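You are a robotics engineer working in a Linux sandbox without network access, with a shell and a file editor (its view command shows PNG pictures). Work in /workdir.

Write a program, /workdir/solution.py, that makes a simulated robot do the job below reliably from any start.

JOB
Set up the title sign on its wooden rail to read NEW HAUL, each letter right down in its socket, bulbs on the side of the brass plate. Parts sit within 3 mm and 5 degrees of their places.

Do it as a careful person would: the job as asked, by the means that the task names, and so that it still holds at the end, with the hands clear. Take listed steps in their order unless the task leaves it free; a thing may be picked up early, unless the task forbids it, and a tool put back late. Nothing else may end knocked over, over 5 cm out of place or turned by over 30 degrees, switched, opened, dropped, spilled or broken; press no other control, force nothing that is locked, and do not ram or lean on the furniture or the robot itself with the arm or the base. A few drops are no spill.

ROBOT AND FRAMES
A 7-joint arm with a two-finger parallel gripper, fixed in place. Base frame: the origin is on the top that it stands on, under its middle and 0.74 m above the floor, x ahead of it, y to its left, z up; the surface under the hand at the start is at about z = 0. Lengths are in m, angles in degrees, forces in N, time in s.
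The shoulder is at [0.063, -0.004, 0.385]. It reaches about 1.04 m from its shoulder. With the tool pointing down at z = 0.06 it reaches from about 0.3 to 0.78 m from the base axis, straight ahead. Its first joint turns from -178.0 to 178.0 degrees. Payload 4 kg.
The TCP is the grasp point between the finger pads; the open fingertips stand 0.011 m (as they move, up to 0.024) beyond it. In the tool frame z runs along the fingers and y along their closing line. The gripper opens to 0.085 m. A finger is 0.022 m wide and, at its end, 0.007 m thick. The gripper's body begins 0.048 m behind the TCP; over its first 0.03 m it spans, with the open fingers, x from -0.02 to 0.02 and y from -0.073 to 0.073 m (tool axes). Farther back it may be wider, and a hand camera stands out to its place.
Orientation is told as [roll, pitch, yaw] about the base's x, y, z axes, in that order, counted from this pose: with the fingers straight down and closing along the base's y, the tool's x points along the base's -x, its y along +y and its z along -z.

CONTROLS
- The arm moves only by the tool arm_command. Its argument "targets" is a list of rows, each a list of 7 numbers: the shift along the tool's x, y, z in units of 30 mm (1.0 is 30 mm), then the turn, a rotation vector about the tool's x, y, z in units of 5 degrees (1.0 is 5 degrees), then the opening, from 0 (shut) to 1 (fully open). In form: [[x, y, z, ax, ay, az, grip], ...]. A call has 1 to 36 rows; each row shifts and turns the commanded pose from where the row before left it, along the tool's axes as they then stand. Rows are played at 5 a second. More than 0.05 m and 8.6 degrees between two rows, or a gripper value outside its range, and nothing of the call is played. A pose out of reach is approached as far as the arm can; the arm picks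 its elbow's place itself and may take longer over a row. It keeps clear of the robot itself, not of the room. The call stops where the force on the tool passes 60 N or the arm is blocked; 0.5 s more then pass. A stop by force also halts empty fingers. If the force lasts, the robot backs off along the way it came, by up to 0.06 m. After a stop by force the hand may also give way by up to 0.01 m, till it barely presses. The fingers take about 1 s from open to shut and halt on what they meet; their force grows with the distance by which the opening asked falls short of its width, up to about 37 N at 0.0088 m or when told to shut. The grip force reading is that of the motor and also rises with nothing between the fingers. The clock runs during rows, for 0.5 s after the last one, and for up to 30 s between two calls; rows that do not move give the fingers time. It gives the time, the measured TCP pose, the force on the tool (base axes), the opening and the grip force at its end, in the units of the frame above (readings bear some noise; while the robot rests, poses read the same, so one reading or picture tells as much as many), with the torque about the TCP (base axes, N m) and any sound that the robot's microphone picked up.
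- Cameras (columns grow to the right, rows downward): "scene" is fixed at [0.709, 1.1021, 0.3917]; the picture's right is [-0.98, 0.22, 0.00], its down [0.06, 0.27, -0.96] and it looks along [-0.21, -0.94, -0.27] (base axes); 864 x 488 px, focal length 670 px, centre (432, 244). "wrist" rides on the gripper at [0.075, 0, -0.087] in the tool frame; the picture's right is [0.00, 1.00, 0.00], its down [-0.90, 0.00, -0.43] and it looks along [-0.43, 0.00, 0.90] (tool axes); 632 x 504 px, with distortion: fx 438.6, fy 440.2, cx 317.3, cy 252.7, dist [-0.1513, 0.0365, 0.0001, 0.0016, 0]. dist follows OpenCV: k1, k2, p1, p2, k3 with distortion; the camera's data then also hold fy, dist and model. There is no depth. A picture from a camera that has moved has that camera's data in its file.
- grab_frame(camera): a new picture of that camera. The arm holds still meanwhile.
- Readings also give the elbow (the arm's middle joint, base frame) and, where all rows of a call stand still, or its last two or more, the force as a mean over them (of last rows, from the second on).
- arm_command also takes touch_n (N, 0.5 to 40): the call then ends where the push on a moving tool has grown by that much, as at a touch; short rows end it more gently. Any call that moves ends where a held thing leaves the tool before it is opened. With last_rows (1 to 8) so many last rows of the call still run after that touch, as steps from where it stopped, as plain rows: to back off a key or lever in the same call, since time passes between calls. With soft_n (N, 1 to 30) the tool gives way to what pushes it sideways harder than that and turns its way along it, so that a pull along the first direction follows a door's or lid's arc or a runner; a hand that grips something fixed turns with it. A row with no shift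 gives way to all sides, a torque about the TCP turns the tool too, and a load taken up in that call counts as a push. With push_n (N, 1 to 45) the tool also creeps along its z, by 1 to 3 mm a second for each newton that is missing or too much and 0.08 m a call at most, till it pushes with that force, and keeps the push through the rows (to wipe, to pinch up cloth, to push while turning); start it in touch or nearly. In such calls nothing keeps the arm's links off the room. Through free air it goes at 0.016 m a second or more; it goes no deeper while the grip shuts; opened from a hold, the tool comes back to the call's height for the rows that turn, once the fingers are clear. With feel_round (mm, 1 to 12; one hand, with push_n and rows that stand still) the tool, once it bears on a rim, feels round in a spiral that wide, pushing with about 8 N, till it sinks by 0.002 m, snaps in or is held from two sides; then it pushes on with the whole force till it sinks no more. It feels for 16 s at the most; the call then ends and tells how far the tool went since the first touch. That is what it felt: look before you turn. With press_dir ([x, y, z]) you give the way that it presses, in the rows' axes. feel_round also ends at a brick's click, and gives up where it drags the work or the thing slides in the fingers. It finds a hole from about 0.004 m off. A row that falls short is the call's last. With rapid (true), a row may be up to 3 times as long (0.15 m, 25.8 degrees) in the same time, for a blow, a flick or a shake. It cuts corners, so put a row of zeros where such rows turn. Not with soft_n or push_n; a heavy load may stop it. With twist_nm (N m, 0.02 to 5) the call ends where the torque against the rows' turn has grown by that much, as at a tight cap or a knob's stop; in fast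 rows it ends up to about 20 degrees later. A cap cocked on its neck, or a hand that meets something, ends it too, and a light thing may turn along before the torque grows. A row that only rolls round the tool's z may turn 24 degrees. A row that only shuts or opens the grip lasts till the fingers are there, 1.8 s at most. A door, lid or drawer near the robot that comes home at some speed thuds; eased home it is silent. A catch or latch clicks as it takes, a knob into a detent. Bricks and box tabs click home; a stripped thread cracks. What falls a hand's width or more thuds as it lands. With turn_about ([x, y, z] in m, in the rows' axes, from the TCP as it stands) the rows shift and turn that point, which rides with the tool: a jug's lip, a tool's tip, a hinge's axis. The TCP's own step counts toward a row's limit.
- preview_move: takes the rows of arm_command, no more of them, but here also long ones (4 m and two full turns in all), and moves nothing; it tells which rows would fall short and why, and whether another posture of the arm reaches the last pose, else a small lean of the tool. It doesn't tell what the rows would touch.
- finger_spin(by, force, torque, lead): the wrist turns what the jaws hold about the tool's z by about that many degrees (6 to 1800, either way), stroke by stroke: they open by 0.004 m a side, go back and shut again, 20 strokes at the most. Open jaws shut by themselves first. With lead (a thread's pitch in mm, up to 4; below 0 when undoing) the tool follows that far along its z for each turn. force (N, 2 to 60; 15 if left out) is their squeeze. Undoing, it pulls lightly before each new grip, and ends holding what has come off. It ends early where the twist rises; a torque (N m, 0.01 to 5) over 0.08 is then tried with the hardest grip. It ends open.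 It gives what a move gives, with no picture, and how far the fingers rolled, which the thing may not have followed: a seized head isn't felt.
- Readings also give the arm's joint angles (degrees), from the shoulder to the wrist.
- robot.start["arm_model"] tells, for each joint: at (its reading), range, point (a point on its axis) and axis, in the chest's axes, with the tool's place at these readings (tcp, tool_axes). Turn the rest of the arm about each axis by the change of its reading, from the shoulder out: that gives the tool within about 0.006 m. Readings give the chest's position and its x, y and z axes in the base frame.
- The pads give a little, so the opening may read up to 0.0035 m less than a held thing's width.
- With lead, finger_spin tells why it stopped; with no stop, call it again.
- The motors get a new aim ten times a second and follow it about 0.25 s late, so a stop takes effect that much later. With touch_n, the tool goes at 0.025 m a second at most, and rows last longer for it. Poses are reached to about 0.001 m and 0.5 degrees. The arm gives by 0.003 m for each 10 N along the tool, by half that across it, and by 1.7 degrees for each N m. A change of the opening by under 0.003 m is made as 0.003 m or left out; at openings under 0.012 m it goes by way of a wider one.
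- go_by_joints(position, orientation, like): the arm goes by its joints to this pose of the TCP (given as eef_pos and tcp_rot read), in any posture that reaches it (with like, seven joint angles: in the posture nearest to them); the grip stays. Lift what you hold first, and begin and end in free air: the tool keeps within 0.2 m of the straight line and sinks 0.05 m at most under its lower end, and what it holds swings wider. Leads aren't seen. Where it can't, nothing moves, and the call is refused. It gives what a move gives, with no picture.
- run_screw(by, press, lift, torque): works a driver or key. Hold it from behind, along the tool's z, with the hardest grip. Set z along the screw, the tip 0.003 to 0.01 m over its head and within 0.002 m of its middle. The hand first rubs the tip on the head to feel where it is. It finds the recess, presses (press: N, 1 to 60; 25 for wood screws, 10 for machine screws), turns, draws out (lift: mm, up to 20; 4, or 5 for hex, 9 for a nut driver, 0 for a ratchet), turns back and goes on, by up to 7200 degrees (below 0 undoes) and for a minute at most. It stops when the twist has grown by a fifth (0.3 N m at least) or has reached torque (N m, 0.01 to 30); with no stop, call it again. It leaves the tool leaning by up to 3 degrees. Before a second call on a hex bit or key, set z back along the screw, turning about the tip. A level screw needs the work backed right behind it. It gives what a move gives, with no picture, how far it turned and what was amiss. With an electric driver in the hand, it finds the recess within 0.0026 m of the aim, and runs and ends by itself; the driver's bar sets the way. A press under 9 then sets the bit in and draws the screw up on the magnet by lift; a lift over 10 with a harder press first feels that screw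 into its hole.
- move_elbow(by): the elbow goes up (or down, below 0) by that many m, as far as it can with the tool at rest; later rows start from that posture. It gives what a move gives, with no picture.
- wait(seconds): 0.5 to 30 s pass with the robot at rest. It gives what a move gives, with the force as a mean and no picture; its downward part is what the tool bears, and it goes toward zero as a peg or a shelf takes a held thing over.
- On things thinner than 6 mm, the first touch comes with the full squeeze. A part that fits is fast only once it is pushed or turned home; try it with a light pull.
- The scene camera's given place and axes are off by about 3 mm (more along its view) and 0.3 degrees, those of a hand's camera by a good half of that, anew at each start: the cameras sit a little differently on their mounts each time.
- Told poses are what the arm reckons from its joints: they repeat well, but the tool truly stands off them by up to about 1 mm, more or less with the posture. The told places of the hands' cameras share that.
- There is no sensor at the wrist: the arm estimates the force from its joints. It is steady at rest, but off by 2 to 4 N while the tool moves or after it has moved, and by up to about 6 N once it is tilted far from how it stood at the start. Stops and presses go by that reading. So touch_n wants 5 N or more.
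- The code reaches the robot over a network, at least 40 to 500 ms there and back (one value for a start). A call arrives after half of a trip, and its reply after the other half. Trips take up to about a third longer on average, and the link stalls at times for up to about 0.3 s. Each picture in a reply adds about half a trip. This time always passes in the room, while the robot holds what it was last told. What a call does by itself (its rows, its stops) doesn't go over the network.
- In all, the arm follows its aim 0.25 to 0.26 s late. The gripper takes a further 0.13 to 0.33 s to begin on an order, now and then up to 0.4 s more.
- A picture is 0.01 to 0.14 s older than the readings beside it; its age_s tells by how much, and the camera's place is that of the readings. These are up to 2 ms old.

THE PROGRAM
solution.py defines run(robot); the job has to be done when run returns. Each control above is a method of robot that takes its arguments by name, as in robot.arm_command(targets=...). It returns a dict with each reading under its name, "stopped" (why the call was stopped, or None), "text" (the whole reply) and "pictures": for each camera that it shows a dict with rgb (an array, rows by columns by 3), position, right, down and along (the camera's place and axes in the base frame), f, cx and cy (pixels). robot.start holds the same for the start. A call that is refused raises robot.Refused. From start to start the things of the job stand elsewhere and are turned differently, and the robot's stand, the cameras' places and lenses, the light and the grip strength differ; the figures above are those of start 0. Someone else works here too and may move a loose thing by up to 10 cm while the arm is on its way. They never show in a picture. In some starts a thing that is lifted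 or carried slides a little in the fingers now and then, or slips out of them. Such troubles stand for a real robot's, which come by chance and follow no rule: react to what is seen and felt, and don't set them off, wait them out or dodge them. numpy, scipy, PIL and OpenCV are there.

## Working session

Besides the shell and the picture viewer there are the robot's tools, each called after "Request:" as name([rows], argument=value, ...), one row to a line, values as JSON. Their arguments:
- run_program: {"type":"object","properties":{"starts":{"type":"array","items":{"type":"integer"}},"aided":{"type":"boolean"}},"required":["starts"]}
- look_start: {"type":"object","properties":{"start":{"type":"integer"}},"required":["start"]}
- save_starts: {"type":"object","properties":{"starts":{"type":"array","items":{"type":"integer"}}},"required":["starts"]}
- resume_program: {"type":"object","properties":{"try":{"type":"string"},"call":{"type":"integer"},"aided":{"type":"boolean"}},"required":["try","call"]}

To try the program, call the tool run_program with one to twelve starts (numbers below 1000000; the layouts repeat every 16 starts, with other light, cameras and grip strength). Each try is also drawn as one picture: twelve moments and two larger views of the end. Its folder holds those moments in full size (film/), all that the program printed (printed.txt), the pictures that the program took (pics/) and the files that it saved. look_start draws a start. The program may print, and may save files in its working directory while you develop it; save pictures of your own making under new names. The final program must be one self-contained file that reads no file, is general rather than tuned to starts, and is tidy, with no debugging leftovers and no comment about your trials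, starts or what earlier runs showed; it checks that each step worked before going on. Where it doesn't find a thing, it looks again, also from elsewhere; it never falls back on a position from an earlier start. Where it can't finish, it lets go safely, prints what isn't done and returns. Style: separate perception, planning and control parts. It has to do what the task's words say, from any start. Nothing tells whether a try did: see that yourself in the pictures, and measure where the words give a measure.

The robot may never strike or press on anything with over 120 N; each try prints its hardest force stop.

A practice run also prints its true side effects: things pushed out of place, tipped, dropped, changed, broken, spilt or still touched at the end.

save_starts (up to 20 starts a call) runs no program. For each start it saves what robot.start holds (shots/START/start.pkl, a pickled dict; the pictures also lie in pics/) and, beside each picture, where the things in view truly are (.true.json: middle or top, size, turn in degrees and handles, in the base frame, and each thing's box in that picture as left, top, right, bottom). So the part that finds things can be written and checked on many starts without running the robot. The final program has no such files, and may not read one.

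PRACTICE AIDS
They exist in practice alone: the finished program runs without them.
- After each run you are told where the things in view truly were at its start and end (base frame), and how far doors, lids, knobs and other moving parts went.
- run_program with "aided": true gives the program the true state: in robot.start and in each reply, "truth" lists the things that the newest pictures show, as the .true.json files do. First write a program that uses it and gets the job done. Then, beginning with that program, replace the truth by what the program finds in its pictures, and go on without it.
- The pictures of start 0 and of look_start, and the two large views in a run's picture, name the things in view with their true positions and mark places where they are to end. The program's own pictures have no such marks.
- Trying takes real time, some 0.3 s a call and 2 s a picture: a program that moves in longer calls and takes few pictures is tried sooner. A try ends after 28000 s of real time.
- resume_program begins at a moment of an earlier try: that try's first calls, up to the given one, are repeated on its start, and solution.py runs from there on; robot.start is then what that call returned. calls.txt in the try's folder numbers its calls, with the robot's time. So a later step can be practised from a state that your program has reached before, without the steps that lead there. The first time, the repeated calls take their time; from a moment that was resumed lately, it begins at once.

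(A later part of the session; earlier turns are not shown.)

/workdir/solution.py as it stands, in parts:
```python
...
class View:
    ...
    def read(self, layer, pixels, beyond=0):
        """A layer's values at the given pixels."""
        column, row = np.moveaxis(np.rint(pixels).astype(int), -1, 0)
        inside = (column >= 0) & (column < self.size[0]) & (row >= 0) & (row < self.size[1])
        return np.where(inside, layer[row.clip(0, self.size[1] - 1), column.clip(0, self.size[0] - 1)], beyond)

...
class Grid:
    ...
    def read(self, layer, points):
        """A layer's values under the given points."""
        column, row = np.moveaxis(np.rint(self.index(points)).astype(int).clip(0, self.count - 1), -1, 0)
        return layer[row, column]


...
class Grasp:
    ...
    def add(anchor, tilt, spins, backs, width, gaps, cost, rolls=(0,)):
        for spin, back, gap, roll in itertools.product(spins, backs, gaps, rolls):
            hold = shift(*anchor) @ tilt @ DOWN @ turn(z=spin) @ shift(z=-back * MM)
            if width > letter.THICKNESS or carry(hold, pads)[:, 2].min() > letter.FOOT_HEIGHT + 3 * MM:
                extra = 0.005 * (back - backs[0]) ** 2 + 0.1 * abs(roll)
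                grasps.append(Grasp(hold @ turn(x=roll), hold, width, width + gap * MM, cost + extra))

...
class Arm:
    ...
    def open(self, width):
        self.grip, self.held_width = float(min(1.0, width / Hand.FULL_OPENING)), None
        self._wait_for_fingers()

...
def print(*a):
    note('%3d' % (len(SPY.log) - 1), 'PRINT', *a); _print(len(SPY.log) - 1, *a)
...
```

```bash
cd /workdir; cat src/d_parts.py; cat dev/build.sh
```

```text
# ======================================================================================
# Perception: letters
# ======================================================================================

UPRIGHT = [turn(z=yaw) for yaw in range(0, 360, 6)]
FACES_DOWN = [np.eye(4), turn(x=90), turn(x=-90), turn(y=90), turn(y=-90), turn(x=180)]
FALLEN = [turn(z=yaw) @ face for yaw in range(0, 360, 10) for face in FACES_DOWN]
LEANING = [turn(z=yaw) @ lean @ face for yaw in range(0, 360, 15) for face in FACES_DOWN
           for lean in (turn(x=-28), turn(x=28), turn(y=-28), turn(y=28))]


def resting(letter, point, attitude, z=0.0):
    """The pose with this attitude, its middle over the point and its lowest corner at the height z."""
    pose = shift(*point[:2]) @ attitude @ shift(*-letter.MIDDLE)
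    return shift(z=z - carry(pose, letter.corners)[:, 2].min()) @ pose


def is_upright(pose, within=6.0):
    return pose[2, 2] > np.cos(np.radians(within))


def is_down(seat, pose):
    """Whether a measured pose is that of a letter down in its socket: on the rim it would be higher or tilted."""
    step = offset(seat, pose)
    return np.hypot(*step[:2]) < 9 * MM and -9 * MM < step[2] < 5 * MM and np.linalg.norm(step[3:]) < 4.5


def levelled(pose):
    """A measured pose of a part that stands on the table, set level and down on it."""
    return shift(*pose[:2, 3]) @ turn(z=heading(pose[:3, 0]))


def grounded(letter, pose):
    """A measured pose set down on the table, if the letter stands or lies there."""
    if is_upright(pose, 4) and abs(pose[2, 3]) < 7 * MM:
        return levelled(pose)
    lowest = carry(pose, letter.corners)[:, 2].min()
    return shift(z=-lowest) @ pose if lowest < 4 * MM else pose


class Patch:
    """The part of a view round a point, scored for holding a letter's body or its foot."""
    DENSITY, RADIUS, SPAN = 0.7 / MM, 36, 24

    def __init__(self, view, letter, point, held=False):
        self.view, self.letter = view, letter
        self.zoom = self.DENSITY / view.scale(point)
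        self.middle = view.project(point)
        self.half = self.RADIUS + self.SPAN
        body, foot = np.zeros((2, len(KINDS)), np.float32)
        body[[OTHER, DARK, WOOD, TABLE]] = -0.3, -0.5, -0.7, -1.0
        foot[[OTHER, DARK, WOOD, TABLE]] = -0.1, 0.5, -0.1, -0.6
        body[TABLE + 1:], foot[KINDS.index(letter.colour)] = -0.15, -0.1
        body[KINDS.index(letter.colour)] = 1.0
        steps = (np.arange(4 * self.half + 2) - 2 * self.half - 0.5) / 2 / self.zoom
        kinds = view.read(view.bare_kinds if held else view.kinds, self.middle + np.stack(np.meshgrid(steps, steps), -1))
        side = 2 * self.half + 1
        self.scores = cv2.resize(np.dstack([body[kinds], foot[kinds]]), (side, side), interpolation=cv2.INTER_AREA)
        self.scores /= (self.DENSITY * 40 * MM) ** 2
        self.empty = not (kinds != HIDDEN).any()

    def drawing(self, pose, middle, radius):
        outlines = (self.view.project(carry(pose, self.letter.pieces)) - middle) * self.zoom + radius
        canvas = np.zeros((2 * radius + 1, 2 * radius + 1), np.uint8)
        layers = [(outlines[:1], 2), (outlines[1:], 1)]
        over_foot = carry(inverse(pose), self.view.eye)[2] > self.letter.FOOT_HEIGHT
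        for shapes, value in layers if over_foot else layers[::-1]:
            paint(canvas, shapes, value)
        return np.dstack([canvas == 1, canvas == 2]).astype(np.float32)

    def score(self, pose):
        return float((self.drawing(pose, self.middle, self.half) * self.scores).sum())

    def shifted_scores(self, pose, shifts):
        """The scores of a pose after each of many small shifts."""
        middle = carry(pose, self.letter.MIDDLE)
        table = cv2.matchTemplate(self.scores, self.drawing(pose, self.view.project(middle), self.RADIUS), cv2.TM_CCORR)
        cells = (self.view.project(middle + shifts) - self.middle) * self.zoom + self.SPAN
        return ndimage.map_coordinates(table, cells.T[::-1], order=1)


def colour_spots(letter, views, heights):
    """Points where the views show something of a letter's colour and size, the best agreed on first."""
    spots = []
    for number, view in enumerate(views):
        mask = ndimage.binary_opening(view.kinds == KINDS.index(letter.colour), np.ones((2, 2)))
        mask = cv2.morphologyEx(np.uint8(mask), cv2.MORPH_CLOSE, np.ones((5, 5), np.uint8))
        _, _, stats, centres = cv2.connectedComponentsWithStats(mask)
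        for (area, pixel), z in itertools.product(zip(stats[1:, cv2.CC_STAT_AREA], centres[1:]), heights):
            point = view.ground(pixel, z)
            size = area / (view.scale(point) * 40 * MM) ** 2
            if 0.15 < size < 3 and area > 40 and np.hypot(*point[:2]) < 1.1:
                spots.append((number, min(size, 0.8), point))

    def backing(point):
        return sum(max([size * np.exp(-(np.linalg.norm(point - other) / (25 * MM)) ** 2)
                        for source, size, other in spots if source == number], default=0) for number in range(len(views)))

    points = []
    for point in sorted((point for _, _, point in spots), key=backing, reverse=True):
        if all(np.linalg.norm((point - other)[:2]) > 35 * MM for other in points):
            points.append(point)
    return points


def match_outlines(letter, views, point, attitudes, heights):
    """Poses near a point that explain the views' colours, the best first."""
    patches = [patch for patch in (Patch(view, letter, point) for view in views) if not patch.empty]
    across = np.arange(-24, 25, 2) * MM
    shifts = np.array(list(itertools.product(across, across, heights)))
    ranking = []
    for attitude in attitudes:
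        pose = resting(letter, point, attitude)
        scores = sum((patch.shifted_scores(pose, shifts) for patch in patches), np.zeros(len(shifts)))
        ranking.append((scores.max(), shift(*shifts[scores.argmax()]) @ pose))
    return [pose for _, pose in sorted(ranking, key=lambda entry: -entry[0])]


def climb_outline(letter, pose, views, steps, held=False):
    """Nudges a pose about the letter's middle while that explains the views' colours better."""
    patches = [Patch(view, letter, carry(pose, letter.MIDDLE), held) for view in views]
    centre = shift(*letter.MIDDLE)
    best = sum(patch.score(pose) for patch in patches)
    for size in (2, 2, 2, 1, 1, 1, 0.5, 0.5):
        for step in np.diag(steps * size)[steps > 0]:
            for way in (1, -1):
                trial = nudge(pose @ centre, way * step) @ inverse(centre)
                score = sum(patch.score(trial) for patch in patches)
                if score > best:
                    best, pose = score, trial
    return pose


def agreement(letter, showings, screens, held):
    """How well outline and colour overlap in (view, pose) pairs, from 0 to 1, and how much of it they show.

    A lone view may have the whole letter in glare, so there pale pixels count as its colour.
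    """
    common = either = shown = 0.0
    for view, pose in showings:
        kinds = view.bare_kinds if held else view.kinds
        pieces, middle = carry(pose, letter.pieces[1:]), carry(pose, letter.MIDDLE)
        scale, coloured = view.scale(middle), kinds == KINDS.index(letter.colour)
        slack = max(1, round(scale * MM))
        body, wide = view.cover(pieces), view.cover(pieces, slack)
        core = cv2.erode(np.uint8(body), np.ones((2 * slack + 1,) * 2, np.uint8)).astype(bool) & (kinds != HIDDEN)
        nearer = [carry(other_pose, other.pieces) for other, other_pose in screens if other is not RAIL
                  and np.linalg.norm(carry(other_pose, other.MIDDLE) - view.eye) < np.linalg.norm(middle - view.eye)]
        if carry(inverse(pose), view.eye)[2] < letter.FOOT_HEIGHT:
            nearer.append(carry(pose, letter.pieces[:1]))
        if nearer:
            core &= ~view.cover(np.concatenate(nearer), slack)
        bulbs = view.project(carry(pose, letter.bulbs[in_sight(view, letter, pose, letter.bulbs)]))
        for bulb in bulbs:
            core = cv2.circle(np.uint8(core), np.int32(bulb + 0.5), round(scale * letter.BULB_RADIUS) + 1, 0, -1).astype(bool)
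        blobs = cv2.connectedComponents(np.uint8(coloured))[1]
        spilt = np.isin(blobs, np.unique(blobs[core & coloured])) & ~wide
        unit_area = (scale * 40 * MM) ** 2
        pale = np.isin(kinds, (OTHER, KINDS.index("pink"))) & (len(showings) == 1)
        weights = np.select([coloured | (kinds == TABLE), pale, kinds == OTHER], [1.0, 0.3, 0.6], 0.3)
        common += weights[core & (coloured | pale)].sum() / unit_area
        either += (weights[core].sum() + spilt.sum()) / unit_area
        shown += core.sum() / unit_area
    return common / max(either, 1e-6), shown


def bulb_evidence(letter, showings, screens):
    """Above 0 where bulbs show as (view, pose) pairs have them, below 0 where they should and don't."""
    evidence = 0.0
    for view, pose in showings:
        facing = -unit(carry(inverse(pose), view.eye) - letter.MIDDLE)[1]
        if facing < 0.15:
            continue
        scale = view.scale(carry(pose, letter.MIDDLE))
        pale = cv2.GaussianBlur(view.image.min(2), (0, 0), max(0.6, 0.7 * scale * MM)) / view.level
        pixels = view.project(carry(pose, letter.bulbs))
        inner = cv2.erode(np.uint8(view.cover(carry(pose, letter.pieces))), np.ones((5, 5), np.uint8)).astype(bool)
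        usable = in_sight(view, letter, pose, letter.bulbs, screens) & view.read(inner & ~view.hidden, pixels, False)
        angles = np.radians(range(0, 360, 45))
        round_about = view.read(pale, pixels[:, None] + np.c_[np.cos(angles), np.sin(angles)] * (scale * 3.6 * MM + 1))
        contrast = view.read(pale, pixels) - np.percentile(round_about, 40, axis=1)
        evidence += min(1.0, facing / 0.35) * ((contrast[usable] - 0.08) / 0.05).clip(-1, 1).sum()
    return evidence


PLAIN_LEAD = 6


@dataclass
class Sighting:
    """A letter's pose and how well pictures bear it out; lead is that over the pose with front and back changed."""
    pose: np.ndarray
    overlap: float
    shown: float
    support: float
    bulbs: float
    lead: float = 0.0

    @property
    def merit(self):
        return self.overlap + 0.5 * self.support + 0.05 * np.tanh(self.bulbs / 6)

    @property
    def good(self):
        """Edges that fit very well make up for a colour that is lost in glare."""
        return self.shown > 0.25 and self.support > 0.55 and self.overlap > np.interp(self.support, (0.72, 0.9), (0.75, 0.25))


def confirm_letter(letter, pose, views, spread, screens=(), held=False):
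    """Fits a pose that is about right. Gives a sighting."""
    pose, support, showings = fit_edges(letter, pose, views, spread, screens, held)
    return Sighting(pose, *agreement(letter, showings, screens, held), support, bulb_evidence(letter, showings, screens))


def settle_front(letter, sighting, views, spread, screens):
    """Of a sighting and the same with front and back changed, the one that bulbs and outline favour."""
    other = confirm_letter(letter, sighting.pose @ turn(z=180), views, spread, screens)
    lead = sighting.bulbs - other.bulbs + 40 * (sighting.overlap - other.overlap)
    return replace(sighting if lead >= 0 else other, lead=abs(lead))


def best_sighting(letter, trials, views, spread, screens):
    """The best sighting from trial poses, or None. Of nearly equal ones the earliest counts."""
    sightings = [confirm_letter(letter, pose, views, spread, screens) for pose in trials]
    if not sightings:
        return None
    merits = np.array([sighting.merit * min(1.0, sighting.shown / 0.4) for sighting in sightings])
    best = sightings[np.argmax(merits > merits.max() - 0.02)]
    best = settle_front(letter, best, views, spread, screens)
    return best if best.good and best.bulbs > -3 else None


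def find_standing(letter, views, screens=()):
    """Searches the views for a letter that stands on the table. Gives a sighting, or None."""
    trials = [match_outlines(letter, views, point, UPRIGHT, [0.0])[0] for point in colour_spots(letter, views, [0.045])[:5]]
    return best_sighting(letter, trials, views, STANDING, screens)


def find_at_socket(letter, seat, views, screens):
    """Looks for a letter in its socket or caught on the rim. Gives a sighting, or None."""
    return best_sighting(letter, [seat @ shift(z=z * MM) for z in (0, 4, 8, 12)], views, ANYHOW * 0.4, screens)


def find_fallen(letter, views, screens=()):
    """Searches the views for a letter that lies, leans or stands on something. Gives a sighting, or None."""
    trials = [climb_outline(letter, pose, views, spread_of(1.5, 1.5, 1.5, 4, 4, 4))
              for point in colour_spots(letter, views, [0.015, 0.03, 0.045, 0.06, 0.075])[:2] for attitudes in (FALLEN, LEANING)
              for pose in match_outlines(letter, views, point, attitudes, np.arange(0, 31, 6) * MM)[:4]]
    return best_sighting(letter, trials, views, ANYHOW, screens)


def find_anyhow(letter, seat, views, screens):
    """The best sighting of a letter in any position, or None. The plainer explanation wins a near tie."""
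    sightings = (find_at_socket(letter, seat, views, screens), find_standing(letter, views, screens),
                 find_fallen(letter, views, screens))
    merits = [sighting.merit + bonus if sighting else 0 for sighting, bonus in zip(sightings, (0.04, 0.03, 0))]
    return sightings[np.argmax(merits)]


DRIFTS = nudges(np.linspace(-9, 9, 19), np.linspace(-9, 9, 19), 0, 0, 0, np.linspace(-9, 9, 7))
SLIDES = nudges(np.arange(-10, 10.1, 0.7), 0, np.arange(-8, 20.1, 1.5), 0, np.arange(-16, 16.1, 1.6), 0)


def track_letter(letter, pose, view, screens):
    """Fits anew a letter that should be within some mm of a pose. Gives a sighting."""
    spread = STANDING if is_upright(pose, 3) else ANYHOW * 0.3
    spot = shift(*carry(pose, letter.MIDDLE))
    trials = rank_by_edges(letter, pose, [view], spot @ DRIFTS @ inverse(spot) @ pose, screens)
    return max((confirm_letter(letter, trial, [view], spread, screens) for trial in [pose, *trials[:3]]),
               key=lambda sighting: sighting.merit)


def match_swings(letter, view, in_hand):
    """Poses that explain a view's colours after a large slide or swing in the plane of the pads."""
    middle, axis = carry(in_hand, letter.MIDDLE), np.round(np.abs(in_hand[1, :3]))
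    shifts = np.outer(np.arange(-30, 31, 2) * MM, view.tool[:3, 0])
    for depth in np.array([-12, 0, 12, 24, 36]) * MM:
        centre = view.tool @ shift(*middle + (0, 0, depth))
        patch = Patch(view, letter, centre[:3, 3], held=True)
        poses = [centre @ turn(y=swing) @ shift(*-middle) @ in_hand for swing in range(-90, 91, 9)]
        scores = np.array([patch.shifted_scores(pose, shifts) for pose in poses])
        for row in np.argsort(-scores.max(1))[:3]:
            pose = shift(*shifts[scores[row].argmax()]) @ poses[row]
            yield climb_outline(letter, pose, [view], np.r_[MM, MM, MM, 2 * axis], held=True)


def find_held(letter, view, expected, firmly, screens):
    """Finds the letter between the jaws, where it may have slid or swung. Gives a sighting.

    firmly says that the expected pose has been measured in the hand before; since then the letter
    can only have moved in the plane of the pads.
    """
    def best_of(poses):
        spread = HELD * (1, 0.1, 1, 0.1, 1, 0.1) if firmly else HELD
        return max((confirm_letter(letter, pose, [view], spread, screens, True) for pose in poses), key=lambda each: each.merit)

    in_hand = inverse(view.tool) @ expected
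    unmoved = confirm_letter(letter, expected, [view], HELD * (0.06 if firmly else 0.3), screens, True)
    centred = view.tool @ shift(y=(inverse(view.tool) @ unmoved.pose - in_hand)[1, 3])
    slid = best_of(rank_by_edges(letter, expected, [view], centred @ SLIDES @ in_hand, screens, True)[:5])
    if max(slid.support, unmoved.support) < 0.7:
        slid = best_of([slid.pose, *match_swings(letter, view, in_hand)])
    return slid if slid.merit > unmoved.merit + 0.03 else unmoved


# ======================================================================================
# Perception: the rail and everything else on the table
# ======================================================================================

def find_rail(views, near, screens=(), facing=None):
    """Searches for the rail round a point. Gives its pose, or None.

    Its front is told by the brass plate and the middle socket, or else kept as in the pose facing.
    """
    grid = Grid(near, 1.5, 5 * MM)
    inner, outer = np.zeros((2, len(KINDS)), np.float32)
    inner[[WOOD, OTHER, TABLE]], outer[[WOOD, DARK, TABLE]] = (1, -0.1, -1), (-0.8, -0.4, 0.3)
    seen = [view.from_above(view.kinds, grid, 22 * MM) for view in views]
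    layers = sum(np.dstack([inner[kinds], outer[kinds]]) for kinds in seen)
    layers /= np.maximum(sum(kinds != HIDDEN for kinds in seen), 1)[..., None]
    half, best = 50, (-np.inf, None)
    cells = np.stack(np.meshgrid(*[np.arange(-half, half + 1) * grid.cell] * 2), -1)
    for yaw in range(0, 180, 2):
        beyond = (np.abs(cells @ turn(z=yaw)[:2, :2]) - (RAIL.LENGTH / 2, RAIL.WIDTH / 2)).max(2)
        shape = np.dstack([beyond < 0, (beyond > 6 * MM) & (beyond < 30 * MM)]).astype(np.float32)
        _, score, _, (column, row) = cv2.minMaxLoc(cv2.matchTemplate(layers.astype(np.float32), shape, cv2.TM_CCORR))
        best = max(best, (score, shift(*grid.point(row + half, column + half)) @ turn(z=yaw)), key=lambda entry: entry[0])
    fits = [refit_rail(pose, views, screens, 14) for pose in (best[1], best[1] @ turn(z=180))]
    if facing is None:
        lead = np.subtract(*[brass_evidence(pose, views, screens) for pose, _ in fits])
    else:
        lead = best[1][:3, 0] @ facing[:3, 0]
    pose, support = fits[int(lead < 0)]
    return pose if support > 0.4 and abs(lead) > 0.1 else None


def refit_rail(pose, views, screens, span):
    """Fits the rail's pose where it is at most span mm off. Gives the pose and its support."""
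    shifts = np.linspace(-span, span, 21)
    trials = rank_by_edges(RAIL, pose, views, pose @ nudges(shifts, shifts, 0, 0, 0, shifts[::4] / 8), screens)
    fits = [fit_edges(RAIL, trial, views, spread_of(5, 5, 1.5, 0.2, 0.15, 2), screens, reaches=(4, 3, 2, 2))[:2]
            for trial in (pose, *trials[:2])]
    return max(fits, key=lambda fit: fit[1] - 0.1 * apart(pose, fit[0])[0] / (span * MM))


def camera_error(rail, views, screens):
    """By how much a camera sees things off their places, along its own axes, given that the rail stands on the table."""
    rates, gaps = [np.eye(3, 5) / 3], [np.zeros(3)]
    for view in views:
        fits = [fit_edges(RAIL, shift(*view.pose[:3, 2] * depth * MM) @ rail, [view], spread_of(9, 9, 9, 0.2, 0.15, 1), screens)
                for depth in (-4, 0, 4)]
        pose, support, _ = max(fits, key=lambda fit: fit[1])
        if support > 0.7:
            rates.append(np.c_[view.pose[:3, :3], np.eye(3, 2)])
            gaps.append(pose[:3, 3] - levelled(rail)[:3, 3])
    return np.linalg.lstsq(np.concatenate(rates), np.concatenate(gaps), rcond=None)[0][:3]


def brass_evidence(pose, views, screens):
    """How much more golden than the wood the places of the plate and of the middle contact are."""
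    plate = np.array([(x, -RAIL.WIDTH / 2, 16 * MM) for x in np.linspace(-35, 35, 9) * MM])
    contact = RAIL.contacts[3] + np.outer(np.linspace(-7, 7, 9) * MM, (1, 0, 0))
    evidence = 0.0
    for view in views:
        gold = (view.image[..., 1] - view.image[..., 2]) / view.level
        for points in (plate, contact):
            pixels = view.project(carry(pose, points))
            usable = in_sight(view, RAIL, pose, points, screens) & ~view.read(view.hidden, pixels, True)
            evidence += (view.read(gold, pixels)[usable] - 0.05).sum() / len(points)
    return evidence


def large_patches(mask, area):
    _, patches, stats, _ = cv2.connectedComponentsWithStats(mask)
    return mask & (stats[patches, cv2.CC_STAT_AREA] > area)


class Clutter:
    """How high unknown things may stand: whatever no picture has shown bare table through."""
    LAYER, LAYERS, SLOPE, FAR = 10 * MM, 44, 2.0, 40 * MM

    def __init__(self, centre):
        self.grid = Grid(centre, 1.4, 5 * MM)
        self.levels = np.full((self.grid.count,) * 2, self.LAYERS, np.uint8)
        self.paper = np.zeros_like(self.levels)
        self._room = None

    def carve(self, view):
        light = np.log(cv2.GaussianBlur(view.image.sum(2), (0, 0), 1.2) + 30)
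        table = (view.kinds == TABLE) & (np.hypot(*np.gradient(light)) < 0.045) & (view.image.max(2) > 0.57 * view.level)
        table = large_patches(cv2.erode(np.uint8(table), np.ones((3, 3), np.uint8)), (0.07 * view.focal / view.eye[2]) ** 2)
        for level in range(self.LAYERS):
            bare = view.from_above(table, self.grid, level * self.LAYER) > 0
            self.levels[bare & (self.levels > level)] = level
        paper = np.uint8((view.kinds == OTHER) & (view.image.min(2) > 0.5 * view.level))
        self.paper |= view.from_above(large_patches(paper, 6000), self.grid, 0.0)
        self._room = None

    def footprint(self, part, pose, margin):
        corners = carry(pose, np.concatenate([solid.corners for solid in part.hull]))
        free = paint(np.ones_like(self.levels), [self.grid.index(corners)], 0)
        return cv2.distanceTransform(free, cv2.DIST_L2, 5) * self.grid.cell <= margin

    def explain(self, part, pose):
        """Takes a known part out of the clutter."""
        self.levels[self.footprint(part, pose, 11 * MM)] = 0
        self._room = None

    def block(self, point, radius):
        """Takes the table round a point to be occupied to a letter's height."""
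        disc = paint(np.zeros_like(self.levels), [self.grid.index(point + circle(radius))], round(Letter.HEIGHT / self.LAYER))
        self.levels, self._room = np.maximum(self.levels, disc), None

    def heights(self):
        """Leaflets are taken to lean back from their foot, and other large things from a hand's height."""
        taken = np.uint8(ndimage.binary_opening(self.levels > 0, np.ones((2, 2))))
        large = cv2.morphologyEx(taken, cv2.MORPH_OPEN, cv2.getStructuringElement(cv2.MORPH_ELLIPSE, (15, 15)))
        depth = cv2.distanceTransform(taken, cv2.DIST_L2, 5) * self.grid.cell
        upright = np.where(cv2.dilate(self.paper & large, np.ones((9, 9), np.uint8)), 0.0, 0.1)
        limit = np.where(cv2.dilate(large, np.ones((7, 7), np.uint8)), upright + self.SLOPE * depth, 0.16)
        return np.minimum(self.levels * self.LAYER, limit) * taken

    def room(self, points):
        """Each point's distance from the clutter, up to FAR; below 0 inside it."""
        if self._room is None:
            heights, layers = self.heights(), []
            for level in range(self.LAYERS):
                free = np.uint8(heights <= level * self.LAYER + MM)
                beside = cv2.distanceTransform(free, cv2.DIST_L2, 5) - cv2.distanceTransform(1 - free, cv2.DIST_L2, 5)
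                layers.append((beside * self.grid.cell).clip(-self.FAR, self.FAR))
            self._room = np.array(layers)
            for below in range(1, 5):
                over = np.hypot(np.array(layers[:-below]).clip(0, None), (below - 0.5) * self.LAYER)
                self._room[below:] = np.minimum(self._room[below:], over)
        column, row = np.moveaxis(self.grid.index(points), -1, 0)
        return ndimage.map_coordinates(self._room, [points[..., 2] / self.LAYER, row, column], order=1, mode="nearest")

    def strangers(self, view, parts, point, radius):
        """Whether a view shows a thing near a point that neither the clutter nor the parts account for."""
        slack = round(4 * MM * view.scale(point))
        known = np.uint8(view.cover(np.array([carry(pose, solid.corners) for part, pose in parts for solid in part.hull])))
        for level in range(15):
            known |= cv2.warpPerspective(np.uint8(self.levels > level), view.mapping(self.grid, level * self.LAYER), view.size)
        known = cv2.dilate(known, np.ones((2 * slack + 1,) * 2, np.uint8))
        strange = np.uint8(~np.isin(view.kinds, (TABLE, DARK, HIDDEN)) & (known == 0))
        rows, columns = np.nonzero(ndimage.binary_opening(view.from_above(strange, self.grid, 0.03), np.ones((3, 3))))
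        return np.sum(np.linalg.norm(self.grid.point(rows, columns) - point[:2], axis=1) < radius) > 12


@dataclass
class Bench:
    """What the pictures have told: the clutter, and the poses of the rail and the letters."""
    clutter: Clutter
    poses: dict = field(default_factory=dict)

    def parts(self, without=None):
        return [(part, pose) for part, pose in self.poses.items() if part is not without]

    def note(self, part, pose):
        self.poses[part] = pose
        self.clutter.explain(part, pose)

    def note_rail(self, pose):
        """The letters that sit in the rail go with it."""
        riders = [letter for letter in WORD if self.is_seated(letter)]
        self.note(RAIL, levelled(pose))
        for letter in riders:
            self.note(letter, self.seat(letter))

    def seat(self, letter):
        return self.poses[RAIL] @ letter.seat

    def is_seated(self, letter):
        return RAIL in self.poses and letter in self.poses and np.allclose(self.poses[letter], self.seat(letter))

    def gaps(self, points, without=None):
        """The distance of each point from each part; the first axis counts the parts."""
        return np.array([np.min([solid.distance(carry(inverse(pose), points)) for solid in part.hull], axis=0)
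                         for part, pose in self.parts(without)]).reshape(len(self.parts(without)), *points.shape[:-1])

    def room(self, points, without=None):
        """The distance of each point from the nearest part or clutter."""
        return np.minimum(self.clutter.room(points), self.gaps(points, without).min(0, initial=np.inf))

    def tops(self):
        """The height of the parts and the clutter at each cell of the clutter's grid."""
        return np.max([self.clutter.heights()] + [self.clutter.footprint(part, pose, 0) * carry(pose, part.hull[-1].corners)[:, 2].max()
                                                  for part, pose in self.parts()], axis=0)
#!/bin/bash
cd /workdir; cat src/*.py "$@" > solution.py; python -c "import solution" && wc -l solution.py
```

```bash
cd /workdir; for f in src/*.py; do awk -v f=$f 'length>120 {print f":"NR": "length": "$0}' $f; done; python -m pyflakes --version 2>&1 | head -1; dev/build.sh; python - <<'E'
import ast,re,collections
s=open('/workdir/solution.py').read(); t=ast.parse(s)
names=set()
for n in ast.walk(t):
    if isinstance(n,(ast.FunctionDef,ast.ClassDef)): names.add(n.name)
    if isinstance(n,ast.Name) and isinstance(n.ctx,ast.Store): names.add(n.id)
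    if isinstance(n,ast.Attribute) and isinstance(n.ctx,ast.Store): names.add(n.attr)
    if isinstance(n,ast.alias): names.add(n.asname or n.name)
    if isinstance(n,ast.arg): names.add(n.arg)
loads=collections.Counter()
for n in ast.walk(t):
    if isinstance(n,ast.Name) and isinstance(n.ctx,ast.Load): loads[n.id]+=1
    if isinstance(n,ast.Attribute) and isinstance(n.ctx,ast.Load): loads[n.attr]+=1
print('unused',[n for n in names if not loads[n]])
for fn in ast.walk(t):
    if isinstance(fn,ast.FunctionDef):
        st={n.id for n in ast.walk(fn) if isinstance(n,ast.Name) and isinstance(n.ctx,ast.Store)}|{a.arg for a in fn.args.args}
        ld={n.id for n in ast.walk(fn) if isinstance(n,ast.Name) and isinstance(n.ctx,ast.Load)}
        u=st-ld-{'_','self'}
        if u: print(fn.name,u)
E
```

```text
src/b_models.py:75: 123:         self.pieces = np.array([[(x, y, z) for x in (-depth, depth) for y, z in corners] for depth, corners in links]) * MM
src/b_models.py:101: 121:     Letter("A", "teal", 69, [mirrored([(7.8, 28.3), (11.2, 16), (22, 16), (7, 72)]), mirrored([(5.2, 38.2), (0, 58.4)])],
src/b_models.py:102: 125:            paired([(0, 65.5), (6, 53.5), (10, 38), (0, 32.5), (15, 21.5)]), [(0, 55), (-6, 55), (6, 55), (-9, 40), (9, 40)]),
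src/c_perception.py:119: 126:         result = cv2.warpPerspective(layer, mapping, (grid.count, grid.count), flags=cv2.INTER_NEAREST | cv2.WARP_INVERSE_MAP)
src/c_perception.py:226: 137:     poses[..., :3, :3] = Rotation.from_rotvec(steps[..., 3:].reshape(-1, 3), degrees=True).as_matrix().reshape(poses.shape[:-2] + (3, 3))
src/d_parts.py:58: 121:         kinds = view.read(view.bare_kinds if held else view.kinds, self.middle + np.stack(np.meshgrid(steps, steps), -1))
src/d_parts.py:99: 122:                         for source, size, other in spots if source == number], default=0) for number in range(len(views)))
src/d_parts.py:157: 126:             core = cv2.circle(np.uint8(core), np.int32(bulb + 0.5), round(scale * letter.BULB_RADIUS) + 1, 0, -1).astype(bool)
src/d_parts.py:208: 126:         return self.shown > 0.25 and self.support > 0.55 and self.overlap > np.interp(self.support, (0.72, 0.9), (0.75, 0.25))
src/d_parts.py:214: 121:     return Sighting(pose, *agreement(letter, showings, screens, held), support, bulb_evidence(letter, showings, screens))
src/d_parts.py:237: 124:     trials = [match_outlines(letter, views, point, UPRIGHT, [0.0])[0] for point in colour_spots(letter, views, [0.045])[:5]]
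src/d_parts.py:249: 128:               for point in colour_spots(letter, views, [0.015, 0.03, 0.045, 0.06, 0.075])[:2] for attitudes in (FALLEN, LEANING)
src/d_parts.py:297: 128:         return max((confirm_letter(letter, pose, [view], spread, screens, True) for pose in poses), key=lambda each: each.merit)
src/d_parts.py:329: 122:         best = max(best, (score, shift(*grid.point(row + half, column + half)) @ turn(z=yaw)), key=lambda entry: entry[0])
src/d_parts.py:349: 121:     """By how much a camera sees things off their places, along its own axes, given that the rail stands on the table."""
src/d_parts.py:352: 128:         fits = [fit_edges(RAIL, shift(*view.pose[:3, 2] * depth * MM) @ rail, [view], spread_of(9, 9, 9, 0.2, 0.15, 1), screens)
src/d_parts.py:392: 121:         table = (view.kinds == TABLE) & (np.hypot(*np.gradient(light)) < 0.045) & (view.image.max(2) > 0.57 * view.level)
src/d_parts.py:393: 124:         table = large_patches(cv2.erode(np.uint8(table), np.ones((3, 3), np.uint8)), (0.07 * view.focal / view.eye[2]) ** 2)
src/d_parts.py:413: 126:         disc = paint(np.zeros_like(self.levels), [self.grid.index(point + circle(radius))], round(Letter.HEIGHT / self.LAYER))
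src/d_parts.py:443: 123:         known = np.uint8(view.cover(np.array([carry(pose, solid.corners) for part, pose in parts for solid in part.hull])))
src/d_parts.py:445: 127:             known |= cv2.warpPerspective(np.uint8(self.levels > level), view.mapping(self.grid, level * self.LAYER), view.size)
src/d_parts.py:489: 136:         return np.max([self.clutter.heights()] + [self.clutter.footprint(part, pose, 0) * carry(pose, part.hull[-1].corners)[:, 2].max()
src/e_planning.py:66: 122:     gaps, room = bench.gaps(points[points[:, 2] < 0.14], without).min(1, initial=np.inf), bench.clutter.room(points).min()
src/e_planning.py:184: 130:         choices = [viewpoint(point, bearing, distance, slant * part) for distance in (0.32, 0.38, 0.45) for part in (1, 0.7, 0.4)]
src/e_planning.py:185: 126:         poses += [pose for pose in choices if strain(pose) < 2 and bench.clutter.room(carry(pose, shape)).min() > 25 * MM][:1]
src/e_planning.py:286: 122:     yield tipped + [goal for attitude in lying_attitudes(letter) for goal in laying_goals(bench, letter, spots, attitude)]
src/e_planning.py:299: 123:         costs += np.where(lean_of(holds) < 36, excess(lean_of(holds), 0, 24) + 2.5 * (holds[:, 0, 0] < 0), np.inf)[:, None]
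src/e_planning.py:306: 124:     index, cost = cheapest(costs, lambda each: crowding(bench, carry(goals[each][0] @ hold, shape) + (0, 0, slack), letter))
src/e_planning.py:403: 132:     merit = np.where((grazing < 1) & (cramp < cramp[0] - 0.02), cramp + 0.2 * grazing + 0.5 * np.linalg.norm(moves, axis=1), np.inf)
src/e_planning.py:441: 125:     entries = [Entry(end, side, (2 + 0.7 * attempt) * MM, (0.6 + 0.7 * attempt) * MM) for end in (1, -1) for side in (-1, 1)]
src/f_control.py:156: 123:         return View(self.robot.grab_frame(camera="wrist")["pictures"]["wrist"], self.tool, self.opening, self.camera_error)
src/g_job.py:138: 131:                                 for pose in close_poses(self.bench, carry(rail, (x, 0, 0.05)), [front + aside], self.shape(), 50)])
src/g_job.py:163: 124:         drag = plan_drag(self.bench, letter) if tight and not is_upright(pose) and self.drags[letter] < self.DRAGS else None
src/g_job.py:210: 128:         plan = plan_put(self.bench, load.letter, self.arm.tool, load.hold, self.arm.held_width, load.seating and not self.stale)
python3.13: No module named pyflakes
1973 solution.py
unused ['run', '_', '__init__']
```

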